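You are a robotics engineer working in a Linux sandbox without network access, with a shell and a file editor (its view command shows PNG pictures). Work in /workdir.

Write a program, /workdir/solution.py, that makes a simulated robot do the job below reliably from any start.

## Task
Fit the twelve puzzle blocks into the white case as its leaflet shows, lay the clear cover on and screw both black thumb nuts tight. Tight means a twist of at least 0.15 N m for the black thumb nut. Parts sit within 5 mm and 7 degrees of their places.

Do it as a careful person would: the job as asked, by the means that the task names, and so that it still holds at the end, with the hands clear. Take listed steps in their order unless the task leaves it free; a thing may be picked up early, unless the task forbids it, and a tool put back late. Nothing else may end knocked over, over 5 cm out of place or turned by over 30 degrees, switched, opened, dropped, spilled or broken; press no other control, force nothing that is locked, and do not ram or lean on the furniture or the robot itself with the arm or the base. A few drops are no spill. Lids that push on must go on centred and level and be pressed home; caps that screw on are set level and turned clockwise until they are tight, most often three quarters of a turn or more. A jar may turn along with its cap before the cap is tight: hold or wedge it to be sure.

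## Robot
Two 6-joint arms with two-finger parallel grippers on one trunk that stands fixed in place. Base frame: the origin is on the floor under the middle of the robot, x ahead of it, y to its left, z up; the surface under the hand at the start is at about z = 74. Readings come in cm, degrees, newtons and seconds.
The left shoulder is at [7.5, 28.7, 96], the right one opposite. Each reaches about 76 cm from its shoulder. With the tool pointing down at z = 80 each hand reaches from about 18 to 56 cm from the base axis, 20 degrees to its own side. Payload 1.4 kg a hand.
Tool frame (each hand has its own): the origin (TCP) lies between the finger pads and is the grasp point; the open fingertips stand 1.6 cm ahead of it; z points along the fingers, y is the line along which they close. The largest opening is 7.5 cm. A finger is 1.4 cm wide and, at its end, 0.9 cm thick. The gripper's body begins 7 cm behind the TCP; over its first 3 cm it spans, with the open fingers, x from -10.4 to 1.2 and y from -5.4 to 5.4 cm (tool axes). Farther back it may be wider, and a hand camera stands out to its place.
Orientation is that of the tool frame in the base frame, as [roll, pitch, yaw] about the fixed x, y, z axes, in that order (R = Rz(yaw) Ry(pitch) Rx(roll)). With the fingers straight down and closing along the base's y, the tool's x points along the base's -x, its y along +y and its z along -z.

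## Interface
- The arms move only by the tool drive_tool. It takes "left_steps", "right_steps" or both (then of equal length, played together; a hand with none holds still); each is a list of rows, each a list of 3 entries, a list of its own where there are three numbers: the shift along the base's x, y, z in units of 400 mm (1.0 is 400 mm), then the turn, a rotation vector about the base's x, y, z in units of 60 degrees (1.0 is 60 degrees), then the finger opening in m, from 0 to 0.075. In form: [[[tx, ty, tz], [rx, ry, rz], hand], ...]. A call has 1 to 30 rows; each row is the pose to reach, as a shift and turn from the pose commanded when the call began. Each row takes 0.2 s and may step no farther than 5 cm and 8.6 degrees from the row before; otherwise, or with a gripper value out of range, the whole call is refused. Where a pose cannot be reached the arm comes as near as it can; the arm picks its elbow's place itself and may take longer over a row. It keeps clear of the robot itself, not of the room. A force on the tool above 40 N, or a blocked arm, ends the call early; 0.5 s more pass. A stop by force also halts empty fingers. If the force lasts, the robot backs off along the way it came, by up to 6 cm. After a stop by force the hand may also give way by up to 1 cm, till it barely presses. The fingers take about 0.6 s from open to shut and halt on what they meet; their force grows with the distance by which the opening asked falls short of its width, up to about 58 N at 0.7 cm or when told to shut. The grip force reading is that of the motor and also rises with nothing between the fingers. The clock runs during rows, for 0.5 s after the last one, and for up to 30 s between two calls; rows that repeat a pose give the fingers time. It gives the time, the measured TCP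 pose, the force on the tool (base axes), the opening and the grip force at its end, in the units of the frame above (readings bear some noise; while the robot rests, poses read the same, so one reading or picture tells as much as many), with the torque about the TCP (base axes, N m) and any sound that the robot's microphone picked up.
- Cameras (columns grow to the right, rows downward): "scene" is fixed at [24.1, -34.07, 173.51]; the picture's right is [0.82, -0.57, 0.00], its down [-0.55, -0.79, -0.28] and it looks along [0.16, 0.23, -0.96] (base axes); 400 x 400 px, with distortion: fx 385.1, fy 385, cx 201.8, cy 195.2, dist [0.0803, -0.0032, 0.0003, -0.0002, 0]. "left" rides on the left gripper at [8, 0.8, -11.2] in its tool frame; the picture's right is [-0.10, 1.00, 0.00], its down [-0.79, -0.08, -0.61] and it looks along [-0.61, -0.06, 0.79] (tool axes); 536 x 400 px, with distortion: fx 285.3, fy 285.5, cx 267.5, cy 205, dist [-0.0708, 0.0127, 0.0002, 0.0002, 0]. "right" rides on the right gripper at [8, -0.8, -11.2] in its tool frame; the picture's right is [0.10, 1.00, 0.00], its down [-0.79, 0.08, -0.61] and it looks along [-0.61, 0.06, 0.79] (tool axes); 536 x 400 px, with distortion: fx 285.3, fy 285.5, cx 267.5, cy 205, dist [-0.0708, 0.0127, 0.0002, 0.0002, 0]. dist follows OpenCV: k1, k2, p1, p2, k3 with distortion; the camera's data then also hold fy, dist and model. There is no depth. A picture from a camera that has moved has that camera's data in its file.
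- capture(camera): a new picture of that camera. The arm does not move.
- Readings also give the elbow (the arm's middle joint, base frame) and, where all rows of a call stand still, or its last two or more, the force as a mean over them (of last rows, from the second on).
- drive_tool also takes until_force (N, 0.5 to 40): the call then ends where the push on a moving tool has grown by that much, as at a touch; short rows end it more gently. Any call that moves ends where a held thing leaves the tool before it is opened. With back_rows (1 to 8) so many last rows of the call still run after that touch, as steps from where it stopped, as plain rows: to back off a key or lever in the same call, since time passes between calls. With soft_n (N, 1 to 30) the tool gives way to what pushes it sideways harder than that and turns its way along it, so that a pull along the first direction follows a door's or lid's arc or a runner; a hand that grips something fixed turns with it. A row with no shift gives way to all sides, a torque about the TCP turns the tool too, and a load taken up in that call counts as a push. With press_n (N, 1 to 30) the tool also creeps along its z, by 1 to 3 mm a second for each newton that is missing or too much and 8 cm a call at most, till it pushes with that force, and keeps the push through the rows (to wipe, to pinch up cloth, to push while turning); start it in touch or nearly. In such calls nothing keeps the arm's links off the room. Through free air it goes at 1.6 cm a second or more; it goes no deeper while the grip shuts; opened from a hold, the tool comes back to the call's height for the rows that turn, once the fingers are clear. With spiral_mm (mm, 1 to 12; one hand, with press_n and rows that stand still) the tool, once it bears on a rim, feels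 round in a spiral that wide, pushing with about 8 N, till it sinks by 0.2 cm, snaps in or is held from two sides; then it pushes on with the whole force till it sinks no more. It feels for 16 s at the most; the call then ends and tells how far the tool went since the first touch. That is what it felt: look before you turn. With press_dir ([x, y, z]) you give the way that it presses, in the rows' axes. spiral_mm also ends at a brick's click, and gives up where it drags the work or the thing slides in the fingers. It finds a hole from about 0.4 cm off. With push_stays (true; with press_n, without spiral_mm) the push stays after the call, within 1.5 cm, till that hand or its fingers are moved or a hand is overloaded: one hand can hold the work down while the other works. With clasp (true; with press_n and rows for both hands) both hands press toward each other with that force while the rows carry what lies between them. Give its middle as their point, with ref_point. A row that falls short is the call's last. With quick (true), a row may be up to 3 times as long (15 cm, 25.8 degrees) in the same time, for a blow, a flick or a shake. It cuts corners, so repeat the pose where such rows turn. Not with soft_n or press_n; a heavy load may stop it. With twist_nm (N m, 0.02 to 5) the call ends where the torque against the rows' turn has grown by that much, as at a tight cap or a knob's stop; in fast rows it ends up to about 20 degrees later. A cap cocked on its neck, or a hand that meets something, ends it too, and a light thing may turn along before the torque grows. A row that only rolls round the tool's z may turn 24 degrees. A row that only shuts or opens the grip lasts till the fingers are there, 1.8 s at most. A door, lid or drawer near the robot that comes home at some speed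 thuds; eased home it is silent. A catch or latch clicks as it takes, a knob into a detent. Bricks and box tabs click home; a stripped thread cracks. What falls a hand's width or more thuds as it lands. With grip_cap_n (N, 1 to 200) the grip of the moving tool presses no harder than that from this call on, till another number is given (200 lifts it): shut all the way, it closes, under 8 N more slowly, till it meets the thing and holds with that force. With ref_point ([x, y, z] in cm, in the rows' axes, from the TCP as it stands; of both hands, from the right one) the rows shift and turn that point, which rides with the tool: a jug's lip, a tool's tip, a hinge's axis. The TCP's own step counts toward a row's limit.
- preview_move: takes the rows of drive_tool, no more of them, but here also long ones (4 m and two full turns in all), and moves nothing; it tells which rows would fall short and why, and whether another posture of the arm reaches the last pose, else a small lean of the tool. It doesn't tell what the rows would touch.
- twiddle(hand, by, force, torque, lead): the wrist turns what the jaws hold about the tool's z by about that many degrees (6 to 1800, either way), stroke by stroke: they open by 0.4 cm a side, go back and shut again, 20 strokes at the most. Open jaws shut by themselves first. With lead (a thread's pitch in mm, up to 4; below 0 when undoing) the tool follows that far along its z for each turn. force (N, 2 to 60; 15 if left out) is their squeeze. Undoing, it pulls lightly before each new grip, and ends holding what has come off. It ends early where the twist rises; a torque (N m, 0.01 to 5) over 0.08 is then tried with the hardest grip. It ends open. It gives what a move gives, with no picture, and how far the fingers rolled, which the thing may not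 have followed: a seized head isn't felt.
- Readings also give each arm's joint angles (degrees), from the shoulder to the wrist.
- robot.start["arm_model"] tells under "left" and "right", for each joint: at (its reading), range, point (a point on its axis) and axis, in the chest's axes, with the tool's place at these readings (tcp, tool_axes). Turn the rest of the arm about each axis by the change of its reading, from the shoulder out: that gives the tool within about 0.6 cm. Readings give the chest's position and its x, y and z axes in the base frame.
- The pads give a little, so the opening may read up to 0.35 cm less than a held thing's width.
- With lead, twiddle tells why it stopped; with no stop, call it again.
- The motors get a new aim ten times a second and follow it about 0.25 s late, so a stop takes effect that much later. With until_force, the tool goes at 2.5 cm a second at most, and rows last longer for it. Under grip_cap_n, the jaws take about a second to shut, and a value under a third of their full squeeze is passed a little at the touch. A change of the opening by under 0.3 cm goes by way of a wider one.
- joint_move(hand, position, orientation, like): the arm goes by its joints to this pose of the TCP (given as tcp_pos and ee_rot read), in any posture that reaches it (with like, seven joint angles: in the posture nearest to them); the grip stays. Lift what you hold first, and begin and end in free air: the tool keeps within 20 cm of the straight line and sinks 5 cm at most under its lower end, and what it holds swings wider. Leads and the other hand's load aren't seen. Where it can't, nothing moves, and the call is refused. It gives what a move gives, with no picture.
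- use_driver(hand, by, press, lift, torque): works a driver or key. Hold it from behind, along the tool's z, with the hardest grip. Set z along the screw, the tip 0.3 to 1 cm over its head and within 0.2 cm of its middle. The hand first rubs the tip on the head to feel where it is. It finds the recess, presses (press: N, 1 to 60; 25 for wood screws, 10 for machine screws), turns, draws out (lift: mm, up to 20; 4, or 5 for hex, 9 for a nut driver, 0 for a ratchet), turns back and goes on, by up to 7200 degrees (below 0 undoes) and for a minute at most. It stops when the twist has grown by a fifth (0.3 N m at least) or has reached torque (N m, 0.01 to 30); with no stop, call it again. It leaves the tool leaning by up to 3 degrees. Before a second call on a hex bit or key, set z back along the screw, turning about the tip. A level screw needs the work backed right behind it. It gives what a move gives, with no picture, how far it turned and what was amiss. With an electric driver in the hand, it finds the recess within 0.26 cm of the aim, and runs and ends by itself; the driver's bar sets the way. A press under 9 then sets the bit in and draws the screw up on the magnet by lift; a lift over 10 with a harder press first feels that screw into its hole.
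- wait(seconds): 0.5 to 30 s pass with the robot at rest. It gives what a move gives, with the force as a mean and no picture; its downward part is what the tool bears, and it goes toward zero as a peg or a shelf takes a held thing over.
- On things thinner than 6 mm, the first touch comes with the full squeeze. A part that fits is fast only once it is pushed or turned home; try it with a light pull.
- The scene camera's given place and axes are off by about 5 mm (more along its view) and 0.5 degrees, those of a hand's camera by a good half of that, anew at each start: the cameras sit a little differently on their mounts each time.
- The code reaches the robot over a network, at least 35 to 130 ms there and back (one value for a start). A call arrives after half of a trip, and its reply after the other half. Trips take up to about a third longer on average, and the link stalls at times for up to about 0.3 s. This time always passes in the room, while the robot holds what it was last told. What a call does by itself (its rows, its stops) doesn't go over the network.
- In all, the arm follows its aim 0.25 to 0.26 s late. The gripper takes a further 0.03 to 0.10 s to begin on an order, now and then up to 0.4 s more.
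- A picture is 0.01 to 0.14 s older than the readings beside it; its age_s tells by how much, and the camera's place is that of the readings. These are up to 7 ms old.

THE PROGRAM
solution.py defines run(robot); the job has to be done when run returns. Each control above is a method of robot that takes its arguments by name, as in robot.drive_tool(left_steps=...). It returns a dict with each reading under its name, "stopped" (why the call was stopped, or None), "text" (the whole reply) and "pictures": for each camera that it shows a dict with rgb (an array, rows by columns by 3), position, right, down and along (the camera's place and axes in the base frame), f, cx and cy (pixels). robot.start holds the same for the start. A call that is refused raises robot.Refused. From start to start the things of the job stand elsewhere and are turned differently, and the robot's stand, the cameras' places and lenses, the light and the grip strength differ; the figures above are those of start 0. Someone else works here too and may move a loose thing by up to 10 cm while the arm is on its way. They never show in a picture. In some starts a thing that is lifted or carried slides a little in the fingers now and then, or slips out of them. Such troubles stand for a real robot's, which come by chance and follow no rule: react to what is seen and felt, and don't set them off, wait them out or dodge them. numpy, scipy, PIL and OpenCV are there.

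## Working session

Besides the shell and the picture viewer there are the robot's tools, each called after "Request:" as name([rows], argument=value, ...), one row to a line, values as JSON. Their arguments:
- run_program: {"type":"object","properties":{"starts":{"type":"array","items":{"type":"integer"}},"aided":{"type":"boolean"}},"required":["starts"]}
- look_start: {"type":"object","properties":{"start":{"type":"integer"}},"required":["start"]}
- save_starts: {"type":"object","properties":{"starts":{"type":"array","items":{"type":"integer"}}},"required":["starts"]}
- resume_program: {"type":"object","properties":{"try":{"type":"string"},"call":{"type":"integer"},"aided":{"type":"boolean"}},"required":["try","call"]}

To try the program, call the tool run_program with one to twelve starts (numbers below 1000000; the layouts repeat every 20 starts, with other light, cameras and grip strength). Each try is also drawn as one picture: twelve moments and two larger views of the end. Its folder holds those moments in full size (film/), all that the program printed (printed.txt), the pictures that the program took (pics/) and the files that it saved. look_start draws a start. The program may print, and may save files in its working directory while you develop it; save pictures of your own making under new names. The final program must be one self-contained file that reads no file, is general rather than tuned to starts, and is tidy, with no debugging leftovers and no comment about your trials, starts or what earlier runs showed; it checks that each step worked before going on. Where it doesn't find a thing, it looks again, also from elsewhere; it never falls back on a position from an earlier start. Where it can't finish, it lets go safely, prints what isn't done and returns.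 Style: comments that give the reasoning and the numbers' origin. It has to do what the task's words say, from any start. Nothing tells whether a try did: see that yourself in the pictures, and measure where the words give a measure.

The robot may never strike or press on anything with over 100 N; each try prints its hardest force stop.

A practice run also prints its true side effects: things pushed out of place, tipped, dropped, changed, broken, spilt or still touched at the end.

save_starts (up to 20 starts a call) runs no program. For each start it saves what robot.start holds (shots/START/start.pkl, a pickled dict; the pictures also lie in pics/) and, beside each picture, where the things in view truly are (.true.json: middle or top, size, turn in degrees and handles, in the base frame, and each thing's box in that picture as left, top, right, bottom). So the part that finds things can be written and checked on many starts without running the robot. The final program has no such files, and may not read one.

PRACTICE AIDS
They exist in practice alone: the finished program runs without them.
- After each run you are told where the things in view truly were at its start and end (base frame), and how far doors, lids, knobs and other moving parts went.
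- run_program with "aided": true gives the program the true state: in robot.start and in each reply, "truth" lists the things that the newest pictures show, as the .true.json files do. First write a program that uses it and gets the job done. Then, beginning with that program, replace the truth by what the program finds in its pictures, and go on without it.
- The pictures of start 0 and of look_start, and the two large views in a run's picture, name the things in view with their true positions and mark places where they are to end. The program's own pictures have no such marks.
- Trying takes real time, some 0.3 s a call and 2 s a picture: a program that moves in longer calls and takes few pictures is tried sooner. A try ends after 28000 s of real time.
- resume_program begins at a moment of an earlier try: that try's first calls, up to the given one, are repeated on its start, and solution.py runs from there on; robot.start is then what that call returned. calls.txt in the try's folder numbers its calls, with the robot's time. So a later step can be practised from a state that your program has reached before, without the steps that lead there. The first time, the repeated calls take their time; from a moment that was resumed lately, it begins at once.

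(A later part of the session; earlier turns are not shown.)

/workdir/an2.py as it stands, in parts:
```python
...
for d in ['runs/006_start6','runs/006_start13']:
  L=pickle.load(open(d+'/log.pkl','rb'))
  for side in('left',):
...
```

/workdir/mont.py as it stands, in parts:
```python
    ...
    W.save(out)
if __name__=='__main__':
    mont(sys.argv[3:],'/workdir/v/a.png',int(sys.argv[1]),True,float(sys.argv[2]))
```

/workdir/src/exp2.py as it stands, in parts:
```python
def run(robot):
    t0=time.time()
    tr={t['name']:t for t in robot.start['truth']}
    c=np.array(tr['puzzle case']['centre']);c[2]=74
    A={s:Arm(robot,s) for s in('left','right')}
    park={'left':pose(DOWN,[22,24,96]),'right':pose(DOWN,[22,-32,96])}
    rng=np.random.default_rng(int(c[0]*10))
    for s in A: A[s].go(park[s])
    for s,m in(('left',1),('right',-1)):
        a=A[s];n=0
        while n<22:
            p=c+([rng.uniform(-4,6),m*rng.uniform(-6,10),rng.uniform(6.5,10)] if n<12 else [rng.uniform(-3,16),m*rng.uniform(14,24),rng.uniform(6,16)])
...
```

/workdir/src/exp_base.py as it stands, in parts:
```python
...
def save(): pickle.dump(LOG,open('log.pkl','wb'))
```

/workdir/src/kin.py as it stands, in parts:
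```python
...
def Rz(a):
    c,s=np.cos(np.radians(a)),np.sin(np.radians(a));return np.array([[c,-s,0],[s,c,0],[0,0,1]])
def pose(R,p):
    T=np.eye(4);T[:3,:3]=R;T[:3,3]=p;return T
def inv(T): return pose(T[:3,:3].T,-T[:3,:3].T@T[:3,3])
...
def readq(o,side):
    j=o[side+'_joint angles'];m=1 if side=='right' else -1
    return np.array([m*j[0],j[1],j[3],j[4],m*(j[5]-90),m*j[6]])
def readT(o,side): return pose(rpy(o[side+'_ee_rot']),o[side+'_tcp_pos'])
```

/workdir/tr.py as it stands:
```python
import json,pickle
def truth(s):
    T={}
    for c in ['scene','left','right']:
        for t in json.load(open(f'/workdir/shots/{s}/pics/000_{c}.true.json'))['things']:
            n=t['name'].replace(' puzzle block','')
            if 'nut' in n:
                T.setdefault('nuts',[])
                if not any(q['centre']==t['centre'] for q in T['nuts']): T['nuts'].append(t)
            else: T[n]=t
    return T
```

View /workdir/v/a.png

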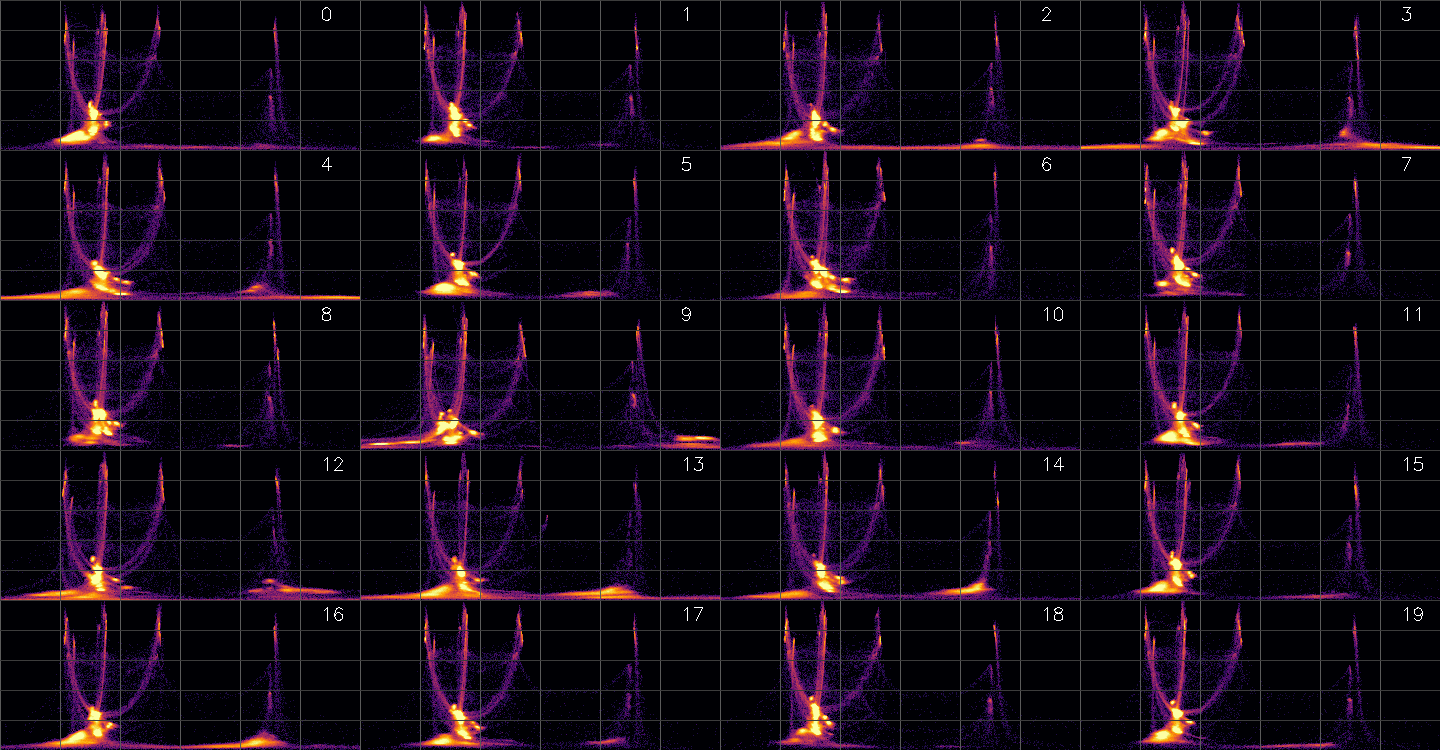

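```bash
cd /workdir; cat > src/vis0.py <<'E'
import cv2
from scipy.ndimage import gaussian_filter1d
CELL,HIGH,INSET=1.6,1.8,0.05
LAYOUT=['IPPYYYYVVV','IPPXYLLLLV','IPXXXFZZLV','ITWXFFFZUU','ITWWNNFZZU','TTTWWNNNUU']
RED,YELLOW,GREEN,BLUE,WHITE,BLACK,BENCH=range(7)
COLOUR=dict(I=RED,Y=RED,F=RED,U=RED,L=YELLOW,T=YELLOW,N=YELLOW,P=GREEN,Z=GREEN,W=GREEN,X=BLUE,V=BLUE)
NOMINAL=np.array([[190,50,38],[200,160,30],[75,145,35],[35,85,165],[200,197,192],[40,40,40],[185,168,143]],float)
def twist(v): return pose(Rot.from_rotvec(v[3:]).as_matrix(),v[:3])
def untwist(T): return np.r_[T[:3,3],Rot.from_matrix(T[:3,:3]).as_rotvec()]
def apply(T,X): return X@T[:3,:3].T+T[:3,3]
def ring(P,z):
    A=np.c_[P,np.full(len(P),z)];return np.stack([A,np.roll(A,-1,0)],1)
def rect(x0,x1,y0,y1): return np.array([[x0,y0],[x1,y0],[x1,y1],[x0,y1]],float)
class Shape:
    def __init__(s,boxes,edges,colour):
        s.boxes=np.array(boxes,float);s.edges=np.array(edges,float);s.colour=colour
def block(n):
    cells=np.array([[c-4.5,2.5-r] for r in range(6) for c in range(10) if LAYOUT[r][c]==n])
    mid=(cells.min(0)+cells.max(0))/2;cells=cells-mid
    has=lambda p:bool((np.abs(cells-p).sum(1)<.1).any())
    steps={}
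    for c in cells:
        for d in np.array([[1,0],[0,1],[-1,0],[0,-1]]):
            if not has(c+d):
                t=np.array([-d[1],d[0]]);steps[tuple(c+d/2-t/2)]=t
    p=np.array(min(steps));P=[];last=np.array([0,-1])
    for _ in steps:
        t=steps[tuple(p)]
        if (t!=last).any(): P.append(p*CELL+INSET*np.array([-t[1]-last[1],t[0]+last[0]]))
        p=p+t;last=t
    P=np.array(P)
    R=[(a,b) for a in cells for b in cells if (a<=b).all() and sum(((cells>=a)&(cells<=b)).all(1))==np.prod(b-a+1)]
    R=[(a,b) for a,b in R if sum((c<=a).all() and (d>=b).all() for c,d in R)==1]
    h=CELL/2-INSET
    S=Shape([[[*(a*CELL-h),0],[*(b*CELL+h),HIGH]] for a,b in R],np.r_[ring(P,HIGH),ring(P,0),np.stack([ring(P,0)[:,0],ring(P,HIGH)[:,0]],1)],COLOUR[n])
    S.outline=P;S.cells=cells*CELL;S.home=mid*CELL
    return S
BLOCKS={n:block(n) for n in COLOUR}
G0=dict(ox=11.,oy=5.55,ix=8.05,iy=4.85,floor=.4,wall=1.4,b0=9.1,b1=10.7,by=4.2,boss=2.25)
def case(g):
    ox,oy,ix,iy,floor,wall,b0,b1,by,boss=[g[k] for k in G0]
    B=[[[-ox,-oy,0],[ox,oy,floor]],[[-ox,-oy,0],[ox,-iy,wall]],[[-ox,iy,0],[ox,oy,wall]],[[-ox,-oy,0],[-ix,oy,wall]],[[ix,-oy,0],[ox,oy,wall]],[[b0,-by,0],[b1,by,boss]],[[-b1,-by,0],[-b0,by,boss]]]
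    return Shape(B,np.r_[ring(rect(-ox,ox,-oy,oy),wall),ring(rect(-ix,ix,-iy,iy),wall),ring(rect(b0,b1,-by,by),boss),ring(rect(-b1,-b0,-by,by),boss)],WHITE)
CASE=case(G0)
class View:
    def __init__(s,pic):
        s.rgb=pic['rgb'].astype(np.float32);s.h,s.w=s.rgb.shape[:2]
        s.f=np.array([pic['f'],pic['fy']]);s.c=np.array([pic['cx'],pic['cy']]);s.k=np.array(pic['dist'],float)
        u,_,vt=np.linalg.svd(np.c_[pic['right'],pic['down'],pic['along']])
        s.read=pose(u@vt,pic['position'])
        hsv=cv2.cvtColor(cv2.GaussianBlur(s.rgb,(0,0),.7)/255,cv2.COLOR_RGB2HSV)
        hue=(hsv[...,0]+30)%360-30
        s.label=np.full((s.h,s.w),BENCH,np.uint8)
        s.label[hsv[...,2]<.3]=BLACK
        vivid=(hsv[...,1]>.52)&(hsv[...,2]*hsv[...,1]>.09)
        for k,(a,b) in enumerate([(-15,20),(30,62),(78,130),(195,240)]): s.label[vivid&(hue>a)&(hue<b)]=k
        s.tint=NOMINAL.copy()
        for k in range(4):
            m=cv2.erode((s.label==k).astype(np.uint8),np.ones((5,5)))>0
            if m.sum()>100: s.tint[k]=np.median(s.rgb[m],0)
    def project(s,X):
        x=X[...,:2]/np.maximum(X[...,2:],1e-3);r=np.minimum((x*x).sum(-1,keepdims=True),2.5);k=s.k
        xy=x[...,:1]*x[...,1:]
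        return (x*(1+k[0]*r+k[1]*r*r)+2*xy*k[2:4]+(r+2*np.minimum(x*x,2.5))*k[[3,2]])*s.f+s.c
    def rays(s,u):
        x=(u-s.c)/s.f;one=np.ones(x.shape[:-1]+(1,))
        for _ in range(6): x=x+(u-s.project(np.concatenate([x,one],-1)))/s.f
        return np.concatenate([x,one],-1)
    def at(s,img,u,mode=cv2.INTER_LINEAR):
        u=u.astype(np.float32).reshape(len(u),-1,2)
        return cv2.remap(img,u[...,0],u[...,1],mode,borderMode=cv2.BORDER_REPLICATE)
def cast(bodies,D):
    """bodies: list of (shape, camera-from-body). Returns depth, body index, face axis."""
    depth=np.full(len(D),1e4);who=np.full(len(D),-1);axis=np.full(len(D),2)
    for i,(S,T) in enumerate(bodies):
        o=-T[:3,3]@T[:3,:3];d=D@T[:3,:3];d=1/np.where(np.abs(d)<1e-9,1e-9,d)
        a,b=(S.boxes[:,0].min(0)-o)*d,(S.boxes[:,1].max(0)-o)*d
        idx=np.nonzero(np.minimum(a,b).max(1)<=np.maximum(a,b).min(1))[0];d=d[idx]
        for lo,hi in S.boxes:
            a,b=(lo-o)*d,(hi-o)*d;near=np.minimum(a,b);t=near.max(1)
            m=(t<=np.maximum(a,b).min(1))&(t>0)&(t<depth[idx]-1e-6)
            j=idx[m];depth[j]=t[m];who[j]=i;axis[j]=near[m].argmax(1)
    return depth,who,axis
def edge_points(view,bodies,step=4,side=2.2):
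    B,X,Tn,E=[],[],[],[]
    for i,(S,T) in enumerate(bodies):
        P=apply(T,S.edges)
        L=np.linalg.norm(S.edges[:,1]-S.edges[:,0],axis=1)
        px=view.f[0]/np.maximum(P[...,2].mean(1),6)
        full=(P[...,2].min(1)>2)
        npx=np.where(full,np.minimum(np.linalg.norm(np.diff(view.project(P),axis=1)[:,0],axis=1),3*L*px),L*px)
        n=np.where(npx>6,np.ceil((npx-5)/step),0).astype(int)
        e=np.repeat(np.arange(len(n)),n);k=np.arange(len(e))-np.repeat(np.cumsum(n)-n,n)
        f=(2.5+(k+.5)/n[e]*(npx[e]-5))/npx[e]
        d=S.edges[e,1]-S.edges[e,0]
        X.append(S.edges[e,0]+d*f[:,None]);Tn.append(d/L[e,None]);B.append(np.full(len(e),i));E.append(e)
    B,X,Tn,E=map(np.concatenate,(B,X,Tn,E))
    Ts=np.array([T for _,T in bodies])[B]
    C=np.einsum('nij,nj->ni',Ts[:,:3,:3],X)+Ts[:,:3,3];u=view.project(C)
    m=(C[:,2]>4)&(u>4).all(1)&(u<[view.w-5,view.h-5]).all(1)
    B,X,Tn,Ts,C,u,E=[a[m] for a in(B,X,Tn,Ts,C,u,E)]
    t=view.project(C+.01*np.einsum('nij,nj->ni',Ts[:,:3,:3],Tn))-u;t/=np.linalg.norm(t,axis=1,keepdims=True)+1e-12
    n=np.c_[-t[:,1],t[:,0]];N=len(u)
    depth,who,axis=[a.reshape(3,N) for a in cast(bodies,np.r_[C/C[:,2:],view.rays(np.r_[u+side*n,u-side*n])])]
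    seen=depth[0]>C[:,2]-.02
    own=(who[1:]==B)&(np.abs(depth[1:]-C[:,2])<C[:,2]*.05)
    top=own&(axis[1:]==2)
    top&=np.where(top.all(0),np.abs(depth[1:]-C[:,2])==np.abs(depth[1:]-C[:,2]).min(0),True)
    flip=np.where(top.any(0),top[1],own[1]&~own[0])   # make +n point into the face that owns the edge
    n[flip]*=-1;k=np.arange(N);o=np.where(flip,1,2)
    other,far=who[o,k],depth[o,k]
    colours=np.array([S.colour for S,_ in bodies]+[BENCH]);ci,co=colours[B],colours[other]
    seen&=own.any(0)&((other==B)|(far>C[:,2]-.02))
    seen&=np.where((ci==co)|(ci==WHITE),top.any(0),True)
    return {k:v[seen] for k,v in dict(body=B,X=X,u=u,n=n,ci=ci,co=co,edge=E,C=C).items()}
def measure(view,p,reach):
    u,n,ci,co=p['u'],p['n'],p['ci'],p['co']
    s=np.arange(-reach-3,reach+3.01,.5);t=np.c_[n[:,1],-n[:,0]]
    U=u[:,None]+s[None,:,None]*n[:,None]
    prof=sum(view.at(view.rgb,U+k*t[:,None]) for k in(-1.2,0,1.2))/3
    lab=view.at(view.label,U,cv2.INTER_NEAREST)
    a,b=view.tint[ci],view.tint[co];b=b/np.linalg.norm(b,axis=1,keepdims=True)
    w=a-(a*b).sum(1,keepdims=True)*b
    w[ci==co]=a[ci==co];w[ci==WHITE]=np.where((co==BLUE)[ci==WHITE,None],[1,0,0],[0,0,1]);w[ci==BLACK]=-1
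    w/=np.linalg.norm(w,axis=1,keepdims=True)
    g=gaussian_filter1d(np.einsum('nsc,nc->ns',prof,w),1.2,axis=1,order=1)*2
    k=np.arange(5,len(s)-5);G=g[:,k]
    inn,out=lab[:,k+5],lab[:,k-5]
    want=np.where(ci==WHITE,BENCH,ci)[:,None]
    good=(G>=g[:,k-1])&(G>g[:,k+1])&(G>2.5)&(inn==want)&((out!=BLACK)|(ci==WHITE)[:,None]&(lab[:,np.maximum(k-12,0)]!=BLACK))
    good&=np.where((ci==co)[:,None],out==want,np.where(((ci<4)|(co<4))[:,None],out!=want,out>=4))
    score=np.where(good,G**.5*np.exp(-.5*(s[k]/reach)**2),0)
    j=score.argmax(1);i=np.arange(len(u));found=score[i,j]>0;j=k[j]
    g0,g1,g2=g[i,j-1],g[i,j],g[i,j+1]
    d=s[j]+.25*np.clip((g0-g2)/np.minimum(g0-2*g1+g2,-1e-6),-1,1)
    return d,found*np.minimum(g1/8,1).clip(0)
def jac(view,C,n):
    return np.stack([((view.project(C+e)-view.project(C-e))*n).sum(1)/.02 for e in np.eye(3)*.01],1)
def draw(view,bodies,scale=2,pts=True):
    im=cv2.resize(view.rgb,None,fx=scale,fy=scale,interpolation=cv2.INTER_CUBIC).clip(0,255).astype(np.uint8)
    p=edge_points(view,bodies,2);d,w=measure(view,p,2)
    for u,ww,dd in zip(p['u'],w,d):
        x,y=np.round((u+.5)*scale-.5).astype(int);im[y,x]=(255,0,255) if ww==0 else (0,255,255) if abs(dd)<.7 else (0,0,0)
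    return im[::-1,::-1]
E
cat > an4.py <<'E'
exec(open('src/kin.py').read());exec(open('src/vis0.py').read())
import pickle,glob,time
from PIL import Image
from tr import truth
np.set_printoptions(precision=2,suppress=True,linewidth=200)
NAMES=dict(straight='I',squat='P',branched='Y',corner='V',elbow='L',cross='X',forked='F',zigzag='Z',arch='U',hammer='T',stair='W',stepped='N')
def world(L,s):
    W={}
    ts=[t for e in L if e['kind']=='pic' and e['truth'] for t in e['truth']]
    for t in ts:
        n=t['name'].replace(' puzzle block','')
        if n in NAMES: W[NAMES[n]]=pose(Rz(t['yaw']),[*t['centre'][:2],74])
        if n=='puzzle case': W['case']=pose(Rz(t['yaw']),[*t['centre'][:2],74])
    return W
def shape(n): return CASE if n=='case' else BLOCKS[n]
def silhouette(view,S,T,img,val,pad=0):
    for lo,hi in S.boxes:
        P=apply(T,np.array([[x,y,z] for x in(lo[0],hi[0]) for y in(lo[1],hi[1]) for z in(lo[2],hi[2])]))
        if P[:,2].min()<3: continue
        cv2.fillConvexPoly(img,cv2.convexHull(np.round(view.project(P)+pad).astype(np.int32)),val)
def coarse(view,cam,W,pad=50):
    best=(-1e9,)
    for roll in(-4,0,4):
        c=cam@pose(Rz(roll),[0,0,0]);sc=0
        for k in range(5):
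            img=np.zeros((view.h+2*pad,view.w+2*pad),np.float32)
            for n,T in W.items():
                if shape(n).colour==k: silhouette(view,shape(n),inv(c)@T,img,1,pad)
            obs=np.where(view.label==k,1,np.where(view.label==BLACK,0,-.5)).astype(np.float32)
            if k==4:
                sat=1-view.rgb.min(2)/view.rgb.max(2).clip(1)
                obs=(np.where(view.label==BLACK,0,np.clip((.16-sat)/.05,-1,1))*.1).astype(np.float32)
            sc=sc+cv2.matchTemplate(img[::2,::2].copy(),obs[::2,::2].copy(),cv2.TM_CCORR)
        _,v,_,loc=cv2.minMaxLoc(sc)
        if v>best[0]: best=(v,c,np.array(loc)*2-pad)
    _,c,d=best
    return c@twist(np.array([0,0,0,-d[1]/300,d[0]/300,0]))
def fitcam(view,cam,W,reaches,sig=(1,1,1,.05,.05,.05)):
    c0=cam
    for reach in reaches:
        bodies=[(shape(n),inv(cam)@T) for n,T in W.items()]
        p=edge_points(view,bodies);d,w=measure(view,p,reach)
        Jx=jac(view,p['C'],p['n']);J=-np.c_[Jx,np.cross(p['C'],Jx)]
        x=np.zeros(6);e=untwist(inv(c0)@cam);P=np.diag(1/np.array(sig)**2)
        for it in range(6):
            r=d-J@x;ww=w/(1+(r/(reach*(.6 if it<3 else .3)))**2)**2/(reach*reach)
            x=np.linalg.solve(J.T@(ww[:,None]*J)+P,J.T@(ww*d)-P@e)
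        cam=cam@twist(x)
    return cam,((np.abs(r)<1.5)&(w>0)).sum(),len(r)
if __name__=='__main__':
  out={}
  for d in sorted(glob.glob('runs/006_*')):
    s=int(d.split('start')[1]);L=pickle.load(open(d+'/log.pkl','rb'));W=world(L,s);ims=[];t0=time.time();res=[]
    for e in L:
        if e['kind']!='pic': continue
        v=View(e['pic']);cam=coarse(v,v.read,W)
        cam,a,b=fitcam(v,cam,W,[20,14,10,7,5,4,3,2,2])
        res.append(dict(side=e['side'],pic=e['pic'],cam=cam,q=readq(e['o'],e['side']),cmd=e['cmd'],good=a,n=b,tag=e['tag'],o=e['o']))
        if s==0:
            E=cam@inv(v.read);T=readT(e['o'],e['side'])
            print(e['side'],res[-1]['q'],a,b,'dp',(E@T-T)[:3,3],'dr',np.degrees(untwist(E)[3:]))
            if len(res) in(1,7,17,40): ims.append(draw(v,[(shape(n),inv(cam)@T) for n,T in W.items()]))
    print(s,time.time()-t0,[round(r['good']/r['n'],1) for r in res]);out[s]=(W,res)
    if s==0: Image.fromarray(np.vstack([np.hstack(ims[:2]),np.hstack(ims[2:])])).save('v/a.png')
  pickle.dump(out,open('fit6.pkl','wb'))
E
python3 an4.py | sed 's/np.float64//g; s/[()]//g'
```

```text
left [-35.7  40.8  84.9  46.  -10.3 -52.1] 495 700 dp [ 0.07  0.33 -0.09] dr [-1.76  2.37  1.86]
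left [-33.8  53.9  57.2  66.1   7.   69.2] 374 626 dp [-0.24  0.36 -0.31] dr [-0.9   1.82  1.47]
left [-36.9  44.3  75.5  40.7   4.1  11.2] 465 647 dp [-0.11  0.6  -0.22] dr [-1.42  2.02  1.23]
left [-37.   44.2  76.2  39.8   4.   10.8] 438 648 dp [-0.19  0.5  -0.19] dr [-1.4   1.97  1.1 ]
left [-37.   44.7  76.1  39.9   3.8  11. ] 435 659 dp [-0.23  0.34 -0.2 ] dr [-1.41  1.85  1.07]
left [-32.7  42.1  84.1  51.9  14.3  83.4] 392 680 dp [-0.23  0.53 -0.13] dr [-1.13  1.49  1.75]
left [-32.8  49.2  66.9  56.7  20.4  71.1] 400 579 dp [-0.09  0.67 -0.06] dr [-1.07  1.69  1.52]
left [-38.6  46.9  71.   47.9   4.5  17.1] 414 629 dp [-0.05  0.57 -0.2 ] dr [-1.42  2.08  1.31]
left [-45.1  49.   64.8  54.3   9.1  37.3] 359 517 dp [-0.04  0.63 -0.27] dr [-0.74  2.18  1.57]
left [-45.4  58.6  55.2  68.5  -4.   59.6] 411 732 dp [-0.1   0.74 -0.46] dr [-1.04  1.85  2.29]
left [-33.2  54.4  56.7  56.    5.8  24.3] 501 669 dp [-0.21  0.39 -0.16] dr [-1.41  1.84  1.31]
left [-39.5  50.8  68.5  60.2  -0.2 -75.7] 425 741 dp [ 0.2   0.58 -0.13] dr [-1.33  1.11  2.11]
left [-30.8  57.4  57.   65.5  -5.7 -91.4] 478 696 dp [ 0.09  0.22 -0.05] dr [-1.73  1.32  1.81]
left [-46.1  63.   43.5  63.5  -6.9 -35.4] 500 770 dp [ 0.03  0.53 -0.52] dr [-1.28  1.35  1.27]
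left [-12.   38.4  75.7  47.5  -2.1  -5.6] 225 274 dp [-0.26  0.16 -0.09] dr [-2.36  0.45  1.17]
left [-19.2  35.   88.4  41.3  -1.   -3.7] 414 548 dp [-0.16  0.33 -0.11] dr [-2.31  0.91  1.31]
left [-16.1  41.   68.3  67.1  -8.8 -69.3] 261 306 dp [-0.16  0.11  0.01] dr [-2.43  0.15  1.29]
left [-13.4  28.3  98.1  53.2  -3.9 -85.5] 352 405 dp [-0.01  0.11  0.1 ] dr [-2.17  0.34  1.71]
left [-16.   42.7  65.9  64.7   9.8  55.9] 415 621 dp [-0.29  0.38 -0.12] dr [-2.14  0.94  1.71]
left [-23.1  57.5  50.   76.9  -1.1  15.5] 526 786 dp [-0.1   0.31 -0.23] dr [-2.13  0.72  2.25]
left [-21.5  47.5  69.3  64.8  -1.4  42.3] 420 774 dp [-0.26  0.15 -0.25] dr [-2.08  0.79  1.85]
left [-19.3  42.6  66.3  72.4   9.7  97.9] 462 657 dp [-0.24  0.36 -0.07] dr [-1.73  0.99  1.72]
left [-18.5  28.4 108.4  29.7   5.   19.5] 452 691 dp [-0.26  0.18 -0.03] dr [-2.21  1.09  1.18]
left [-14.   42.8  85.5  52.7   1.8 -49.9] 484 623 dp [0.03 0.06 0.15] dr [-2.34  0.42  1.68]
right [ 28.6  31.9  98.3  44.9 -23.6 -78.4] 387 556 dp [-0.17 -0.65  0.21] dr [-1.49  0.45 -0.08]
right [ 38.9  33.9  96.8  49.1  -1.5 -86.4] 381 599 dp [-0.13 -0.67  0.26] dr [-1.38 -0.03 -0.  ]
right [34.5 33.6 99.1 36.8  7.9 38.2] 466 710 dp [ 0.05 -0.19  0.03] dr [-1.44  0.44  0.04]
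right [34.5 33.7 98.9 36.7  8.2 38.2] 473 715 dp [ 0.05 -0.18  0.07] dr [-1.34  0.44 -0.04]
right [34.3 34.2 99.  36.7  8.1 38. ] 471 719 dp [ 0.12 -0.24  0.05] dr [-1.38  0.43 -0.13]
right [ 36.3  56.3  55.6  66.4 -21.  -86. ] 376 602 dp [-0.09 -0.76  0.02] dr [-1.53  0.38 -0.1 ]
right [33.3 66.5 39.7 75.6 -3.4 69.9] 463 770 dp [ 0.35 -0.27  0.04] dr [-1.37  1.08 -0.04]
right [ 35.9  49.3  70.3  53.4 -10.8 -59.7] 396 582 dp [-0.14 -0.61  0.12] dr [-1.61  0.42 -0.13]
right [ 41.3  54.   60.9  51.5  -5.6 -21.4] 500 665 dp [-0.18 -0.64  0.05] dr [-1.63  0.49 -0.18]
right [44.1 46.4 76.7 48.4 10.4 51.2] 413 799 dp [ 0.18 -0.26 -0.14] dr [-1.48 -0.14 -0.06]
right [ 37.   34.1  92.1  51.1  -4.7 -65. ] 417 614 dp [-0.32 -0.41  0.2 ] dr [-1.92 -0.32  0.12]
right [ 44.3  44.   74.1  51.5  -9.3 -42.5] 421 601 dp [-0.17 -0.82  0.08] dr [-1.6   0.25  0.03]
right [ 41.2  47.6  75.   56.9  -0.6 -57.4] 359 633 dp [-0.28 -0.42  0.19] dr [-2.08 -0.17  0.17]
right [24.4 48.8 73.5 53.2 -0.6 -9.1] 560 794 dp [-0.14  0.04  0.26] dr [-1.18  0.83  0.07]
right [ 6.2 30.2 92.2 47.2 -0.2 -1.2] 466 621 dp [-0.2   0.33  0.3 ] dr [-0.64  0.8  -0.42]
right [ 16.5  22.4 106.   33.6  -5.4 -16.9] 527 716 dp [-0.3  -0.07  0.24] dr [-1.    0.79 -0.44]
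right [ 7.4 45.3 69.1 68.1  0.4 -8.2] 466 650 dp [-0.11  0.36  0.35] dr [-0.68  0.49 -0.3 ]
right [  9.   28.4 101.9  44.1   8.2  56.3] 426 590 dp [0.14 0.03 0.43] dr [-0.4   1.21 -0.45]
right [10.2 51.6 66.4 41.3  2.   5.5] 195 256 dp [-0.19  0.08  0.24] dr [-0.66  1.18 -0.41]
right [11.  28.7 91.  60.2 23.8 90.2] 334 434 dp [ 0.19 -0.02  0.39] dr [-0.43  0.77 -0.22]
right [  9.7  52.6  59.9  67.   -0.5 -51.4] 493 750 dp [-0.43  0.12  0.4 ] dr [-0.64  0.42 -0.18]
right [13.9 37.2 95.5 32.2 15.6 45.9] 451 603 dp [0.03 0.03 0.29] dr [-0.46  1.   -0.53]
right [  4.4  27.7  99.4  34.1  -4.4 -13.5] 441 551 dp [-0.3  0.3  0.2] dr [-0.59  0.82 -0.31]
right [ 5.3 28.1 93.4 55.  14.8 77.8] 353 433 dp [0.19 0.02 0.39] dr [-0.38  0.9  -0.33]
0 20.173583269119263 [0.7, 0.6, 0.7, 0.7, 0.7, 0.6, 0.7, 0.7, 0.7, 0.6, 0.7, 0.6, 0.7, 0.6, 0.8, 0.8, 0.9, 0.9, 0.7, 0.7, 0.5, 0.7, 0.7, 0.8, 0.7, 0.6, 0.7, 0.7, 0.7, 0.6, 0.6, 0.7, 0.8, 0.5, 0.7, 0.7, 0.6, 0.7, 0.8, 0.7, 0.7, 0.7, 0.8, 0.8, 0.7, 0.7, 0.8, 0.8]
1 21.90229821205139 [0.7, 0.7, 0.6, 0.6, 0.5, 0.5, 0.5, 0.5, 0.7, 0.6, 0.6, 0.7, 0.7, 0.5, 0.6, 0.6, 0.5, 0.8, 0.5, 0.5, 0.5, 0.8, 0.7, 0.7, 0.7, 0.7, 0.6, 0.7, 0.6, 0.6, 0.4, 0.4, 0.6, 0.8, 0.7, 0.5, 0.7, 0.6, 0.9, 0.7, 0.9, 0.9, 0.7, 0.7, 0.8, 0.8, 0.6, 0.8]
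10 18.116722583770752 [0.7, 0.5, 0.6, 0.6, 0.6, 0.6, 0.5, 0.7, 0.7, 0.3, 0.6, 0.6, 0.7, 0.7, 0.8, 0.7, 0.8, 0.6, 0.7, 0.7, 0.7, 0.7, 0.6, 0.8, 0.7, 0.5, 0.7, 0.7, 0.7, 0.5, 0.6, 0.7, 0.6, 0.7, 0.6, 0.6, 0.5, 0.6, 0.8, 0.7, 0.4, 0.8, 0.8, 0.8, 0.8, 0.7, 0.8, 0.7]
13 19.87404179573059 [0.8, 0.8, 0.7, 0.7, 0.7, 0.5, 0.5, 0.5, 0.6, 0.6, 0.8, 0.6, 0.6, 0.7, 0.8, 0.8, 0.5, 0.7, 0.6, 0.8, 0.4, 0.8, 0.9, 0.9, 0.5, 0.5, 0.7, 0.7, 0.7, 0.6, 0.6, 0.6, 0.5, 0.6, 0.7, 0.6, 0.5, 0.6, 0.7, 0.6, 0.7, 0.7, 0.7, 0.7, 0.6, 0.4, 0.6, 0.8]
3 19.59251356124878 [0.5, 0.6, 0.6, 0.7, 0.6, 0.7, 0.7, 0.7, 0.4, 0.8, 0.8, 0.5, 0.8, 0.4, 0.8, 0.6, 0.4, 0.4, 0.7, 0.5, 0.7, 0.7, 0.5, 0.4, 0.6, 0.5, 0.7, 0.7, 0.7, 0.6, 0.6, 0.6, 0.7, 0.5, 0.6, 0.8, 0.5, 0.7, 0.6, 0.6, 0.7, 0.5, 0.8, 0.8, 0.8, 0.8, 0.5, 0.7]
6 21.85044026374817 [0.5, 0.6, 0.6, 0.6, 0.6, 0.6, 0.5, 0.7, 0.6, 0.6, 0.6, 0.7, 0.6, 0.5, 0.7, 0.5, 0.7, 0.5, 0.6, 0.4, 0.6, 0.6, 0.7, 0.8, 0.7, 0.5, 0.6, 0.6, 0.6, 0.6, 0.5, 0.6, 0.6, 0.5, 0.5, 0.5, 0.7, 0.6, 0.7, 0.7, 0.7, 0.7, 0.6, 0.8, 0.7, 0.7, 0.7, 0.6]
8 22.76560950279236 [0.5, 0.7, 0.7, 0.7, 0.7, 0.5, 0.5, 0.6, 0.7, 0.7, 0.7, 0.8, 0.6, 0.7, 0.6, 0.7, 0.6, 0.7, 0.5, 0.7, 0.7, 0.7, 0.5, 0.6, 0.6, 0.8, 0.6, 0.6, 0.6, 0.6, 0.7, 0.6, 0.6, 0.6, 0.6, 0.6, 0.7, 0.4, 0.7, 0.6, 0.8, 0.7, 0.7, 0.8, 0.6, 0.7, 0.5, 0.7]
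9 21.537468194961548 [0.6, 0.7, 0.5, 0.5, 0.5, 0.6, 0.7, 0.5, 0.7, 0.5, 0.6, 0.6, 0.7, 0.6, 0.6, 0.7, 0.8, 0.7, 0.6, 0.7, 0.4, 0.6, 0.5, 0.7, 0.6, 0.7, 0.7, 0.6, 0.6, 0.7, 0.6, 0.7, 0.4, 0.5, 0.5, 0.6, 0.7, 0.6, 0.7, 0.7, 0.5, 0.8, 0.6, 0.7, 0.8, 0.8, 0.7, 0.8]<string>:132: RuntimeWarning: invalid value encountered in sqrt
```

View /workdir/v/a.png

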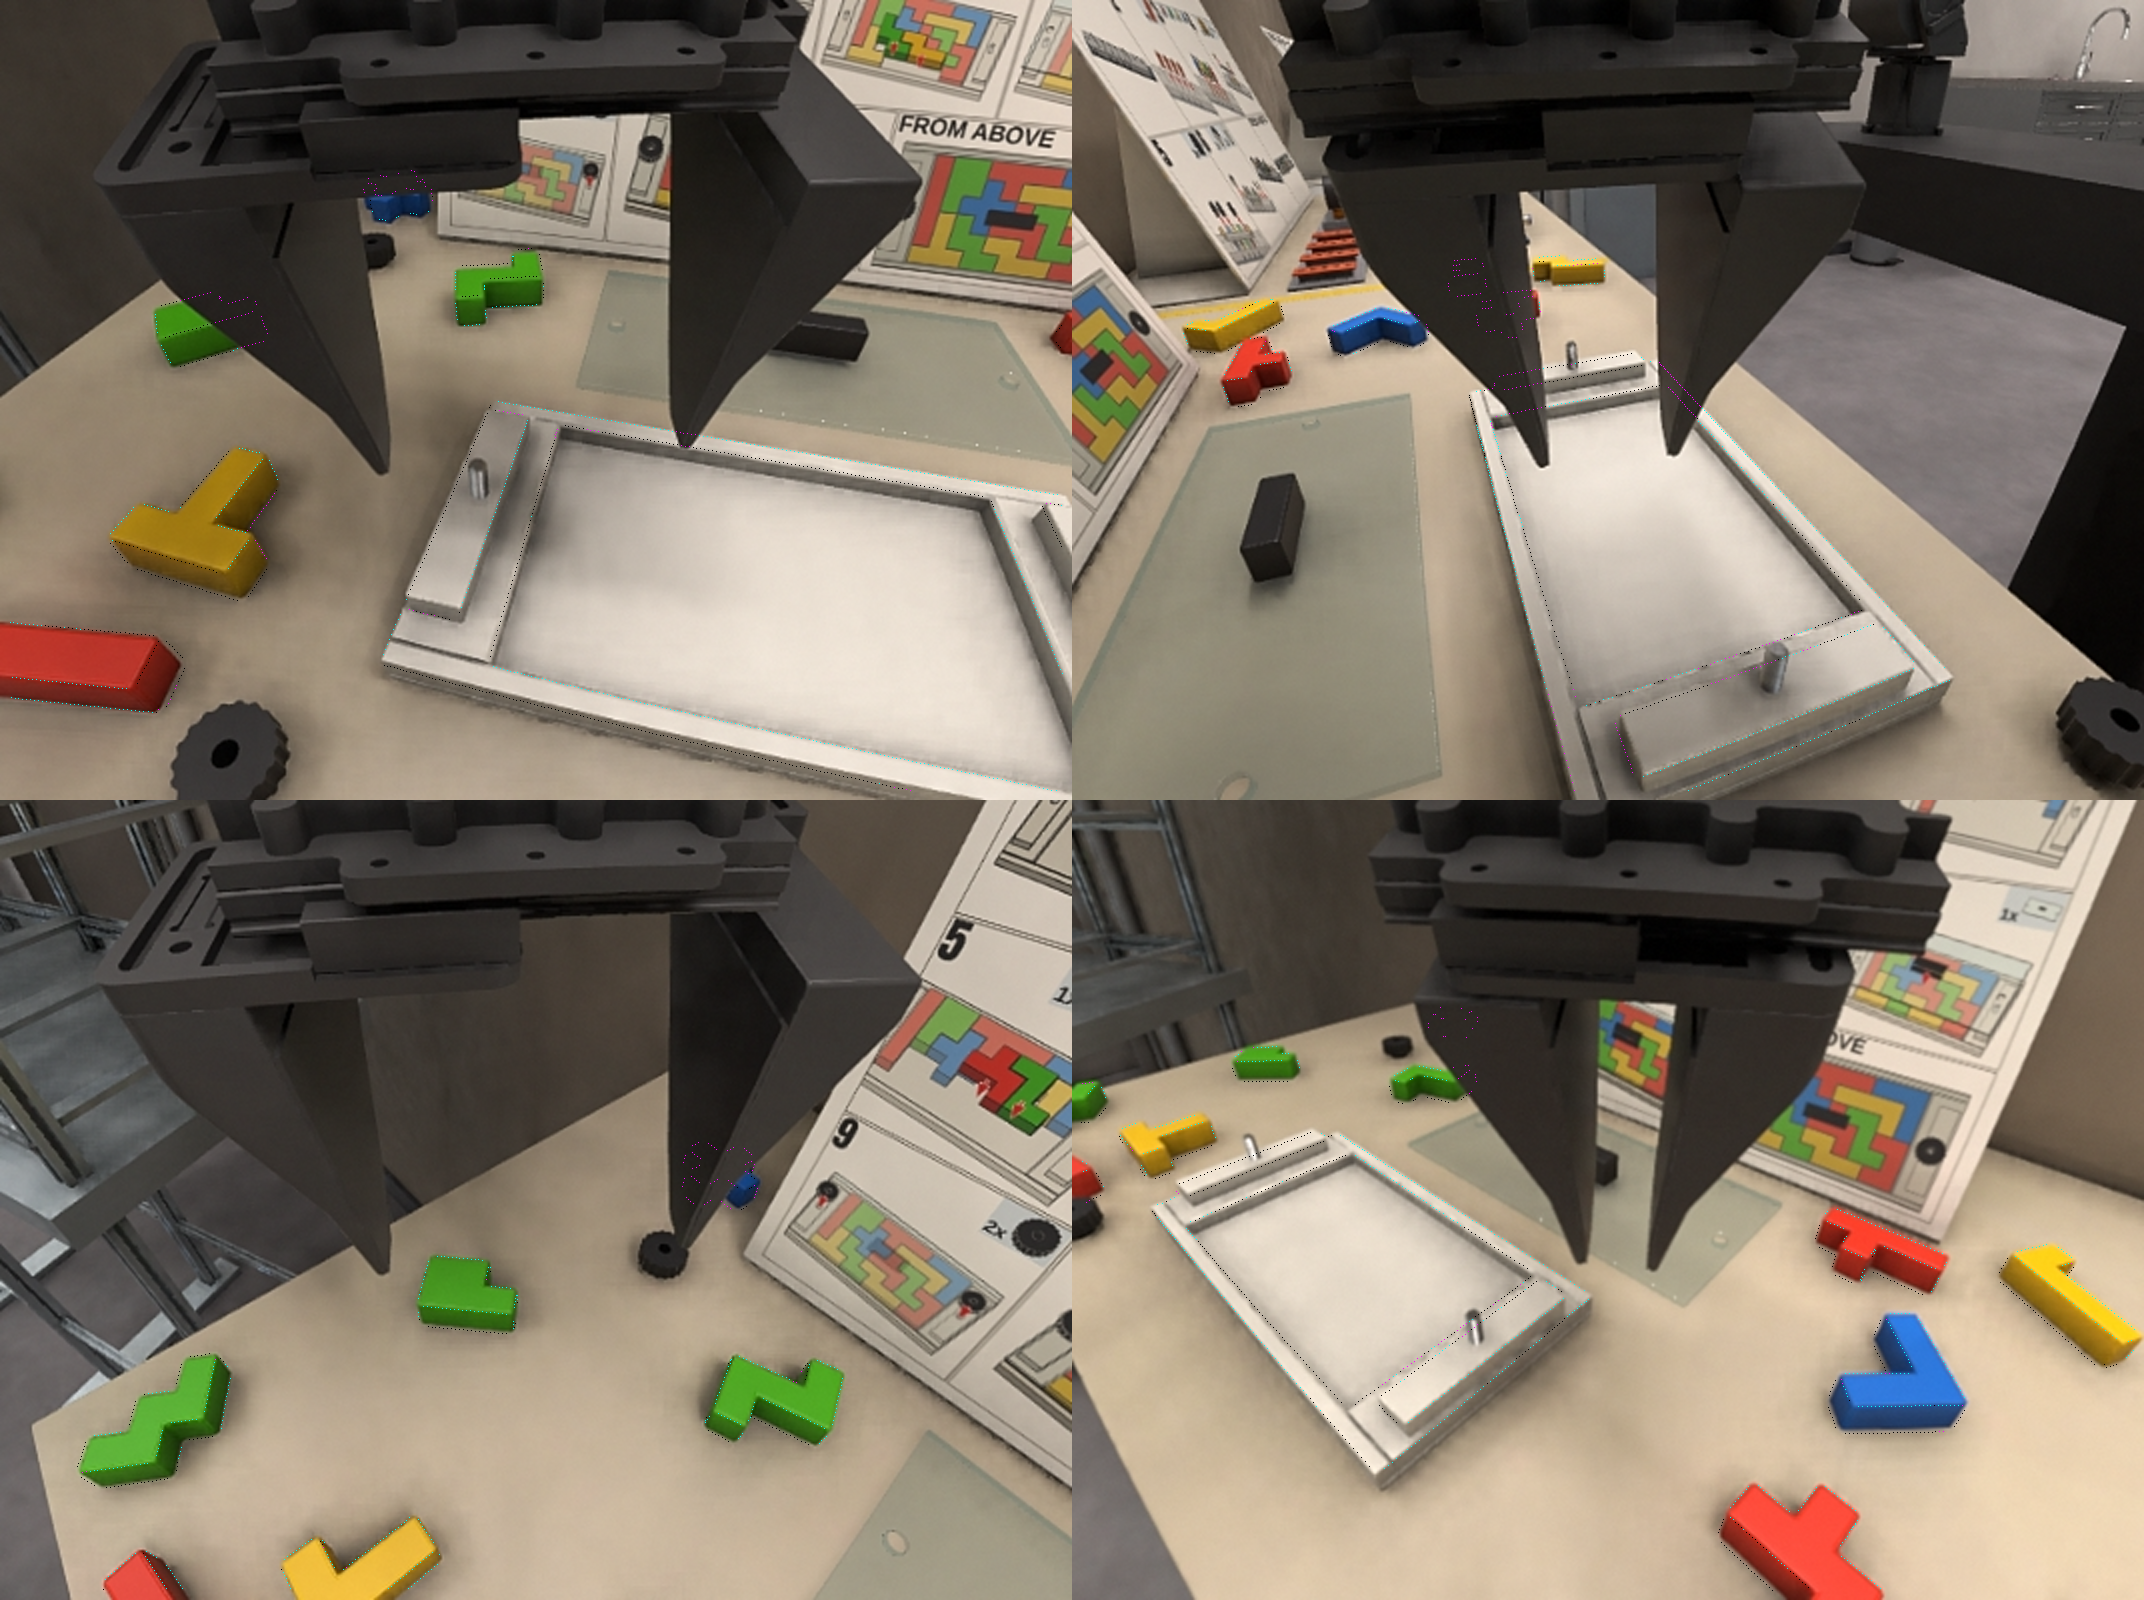

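```bash
cd /workdir; sed -i 's/G\*\*.5\*/np.abs(G)**.5*/' src/vis0.py; cat > an5.py <<'E'
exec(open('an4.py').read().split("if __name__")[0])
import scipy.sparse as sp
out=pickle.load(open('fit6.pkl','rb'))
GK=[k for k in G0 if k!='floor']
def ba(W,res,g,iters=(3,2.5,2,2,1.5,1.5),free=True):
    global CASE
    names=list(W);nv=len(res);V=[View(r['pic']) for r in res];W0=dict(W)
    no=6*nv;ng=no+3*len(names);N=ng+len(GK)+4+8
    extra=np.zeros(12)
    for reach in iters:
        CASE=case(g);dE=[(case({**g,k:g[k]+1}).edges-CASE.edges).mean(1) for k in GK]
        Js,ds,ws,cls=[],[],[],[]
        for i,(v,r) in enumerate(zip(V,res)):
            bodies=[(shape(n),inv(r['cam'])@W[n]) for n in names]
            p=edge_points(v,bodies);d,w=measure(v,p,reach);m=w>0;p={k:a[m] for k,a in p.items()};d=d[m];w=w[m]
            Jx=jac(v,p['C'],p['n']);J=np.zeros((len(d),N));J[:,6*i:6*i+6]=-np.c_[Jx,np.cross(p['C'],Jx)]
            Jo=np.einsum('ni,nij->nj',Jx,np.array([T[:3,:3] for _,T in bodies])[p['body']]);k=np.arange(len(d))
            for a,col in enumerate([Jo[:,0],Jo[:,1],np.cross(p['X'],Jo)[:,2]]): J[k,no+3*p['body']+a]=col
            isc=p['ci']==WHITE
            for a,D in enumerate(dE): J[isc,ng+a]=(D[p['edge'][isc]]*Jo[isc]).sum(1)
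            b=ng+len(GK);sil=~isc&(p['ci']!=p['co'])
            J[:,b]=sil;J[:,b+1]=~isc&~sil
            J[:,b+2]=np.where(~isc,Jo[:,2]*p['X'][:,2]/HIGH,0)
            s=4+(4 if r['side']=='right' else 0)
            if free:
                J[:,b+s]=((p['u']-v.c)*p['n']).sum(1)/100;J[:,b+s+1:b+s+3]=p['n']
            Js.append(sp.csr_matrix(J));ds.append(d);ws.append(w);cls.append(np.where(isc,2,np.where(sil,0,1)))
        J=sp.vstack(Js);d,w,cls=map(np.concatenate,(ds,ws,cls))
        P=np.r_[np.tile([1,1,1,100,100,100],nv),np.tile([1000,1000,1e4],len(names)),np.ones(len(GK)+12)*10.]
        e=np.zeros(N)
        for k,n in enumerate(names): e[no+3*k:no+3*k+3]=untwist(inv(W0[n])@W[n])[[0,1,5]]
        x=np.zeros(N)
        for it in range(5):
            r=d-J@x;ww=w/(1+(r/(reach*.4))**2)**2
            x=np.linalg.solve((J.T@sp.diags(ww)@J).toarray()+np.diag(P),J.T@(ww*d)-P*e)
        for i,q in enumerate(res): q['cam']=q['cam']@twist(x[6*i:6*i+6])
        for k,n in enumerate(names): a=x[no+3*k:];W[n]=W[n]@twist(np.array([a[0],a[1],0,0,0,a[2]]))
        g={**g,**{k:g[k]+x[ng+a] for a,k in enumerate(GK)}}
    print(np.array([g[k] for k in GK]),'bias',x[ng+len(GK):][:3],'intr',x[ng+len(GK)+4:],'mad',np.array([np.median(np.abs(r[cls==c]))*1.48 for c in range(3)]))
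    return g
if __name__=='__main__':
    print(GK)
    g=dict(G0)
    for s,(W,res) in out.items():
        ba(W,res,g,free=False)
    pickle.dump(out,open('fit6b.pkl','wb'))
    for s,(W,res) in list(out.items())[:4]:
        ba(W,res,g,free=True)
E
time python3 an5.py
```

```text
['ox', 'oy', 'ix', 'iy', 'wall', 'b0', 'b1', 'by', 'boss']
[10.96  5.57  8.04  4.83  1.18  9.11 10.77  3.94  2.26] bias [ 0.28  0.14 -0.17] intr [0. 0. 0. 0. 0. 0. 0. 0.] mad [0.26 0.34 0.25]
[10.98  5.54  8.08  4.81  1.29  9.11 10.76  3.96  2.27] bias [ 0.29  0.25 -0.15] intr [0. 0. 0. 0. 0. 0. 0. 0.] mad [0.22 0.27 0.21]
[10.96  5.56  8.03  4.84  1.18  9.1  10.76  3.94  2.27] bias [ 0.37  0.13 -0.18] intr [0. 0. 0. 0. 0. 0. 0. 0.] mad [0.34 0.32 0.22]
[10.95  5.57  8.05  4.85  1.19  9.11 10.78  3.94  2.27] bias [ 0.39  0.16 -0.15] intr [0. 0. 0. 0. 0. 0. 0. 0.] mad [0.26 0.31 0.25]
[10.96  5.56  8.03  4.81  1.2   9.11 10.77  3.93  2.26] bias [ 0.38  0.22 -0.16] intr [0. 0. 0. 0. 0. 0. 0. 0.] mad [0.24 0.29 0.22]
[10.98  5.54  8.    4.96  1.27  9.1  10.75  3.98  2.26] bias [ 0.42  0.09 -0.16] intr [0. 0. 0. 0. 0. 0. 0. 0.] mad [0.28 0.34 0.22]
[10.96  5.57  8.04  4.85  1.19  9.1  10.76  3.95  2.27] bias [ 0.35  0.13 -0.15] intr [0. 0. 0. 0. 0. 0. 0. 0.] mad [0.28 0.28 0.26]
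[10.96  5.56  8.03  4.82  1.2   9.1  10.76  3.95  2.27] bias [ 0.4   0.08 -0.16] intr [0. 0. 0. 0. 0. 0. 0. 0.] mad [0.29 0.29 0.22]
[10.97  5.57  8.04  4.83  1.18  9.11 10.78  3.94  2.27] bias [ 0.29  0.13 -0.17] intr [ 0.05 -0.76 -0.22  0.    0.21 -0.29  0.06  0.  ] mad [0.28 0.32 0.24]
[10.95  5.57  8.05  4.83  1.24  9.11 10.76  3.94  2.3 ] bias [ 0.28  0.21 -0.15] intr [ 0.33 -0.21 -0.14  0.    0.29 -0.09 -0.21  0.  ] mad [0.23 0.27 0.24]
[10.98  5.58  8.06  4.86  1.14  9.12 10.79  3.94  2.24] bias [ 0.37  0.08 -0.18] intr [ 0.53 -0.43 -0.29  0.    0.15 -0.19 -0.09  0.  ] mad [0.35 0.31 0.21]
[10.97  5.58  8.07  4.85  1.19  9.13 10.79  3.95  2.27] bias [ 0.39  0.13 -0.15] intr [ 0.4  -0.4  -0.25  0.    0.26 -0.4  -0.13  0.  ] mad [0.25 0.28 0.25]
real	1m42.472s
user	1m40.200s
sys	0m2.770s
```

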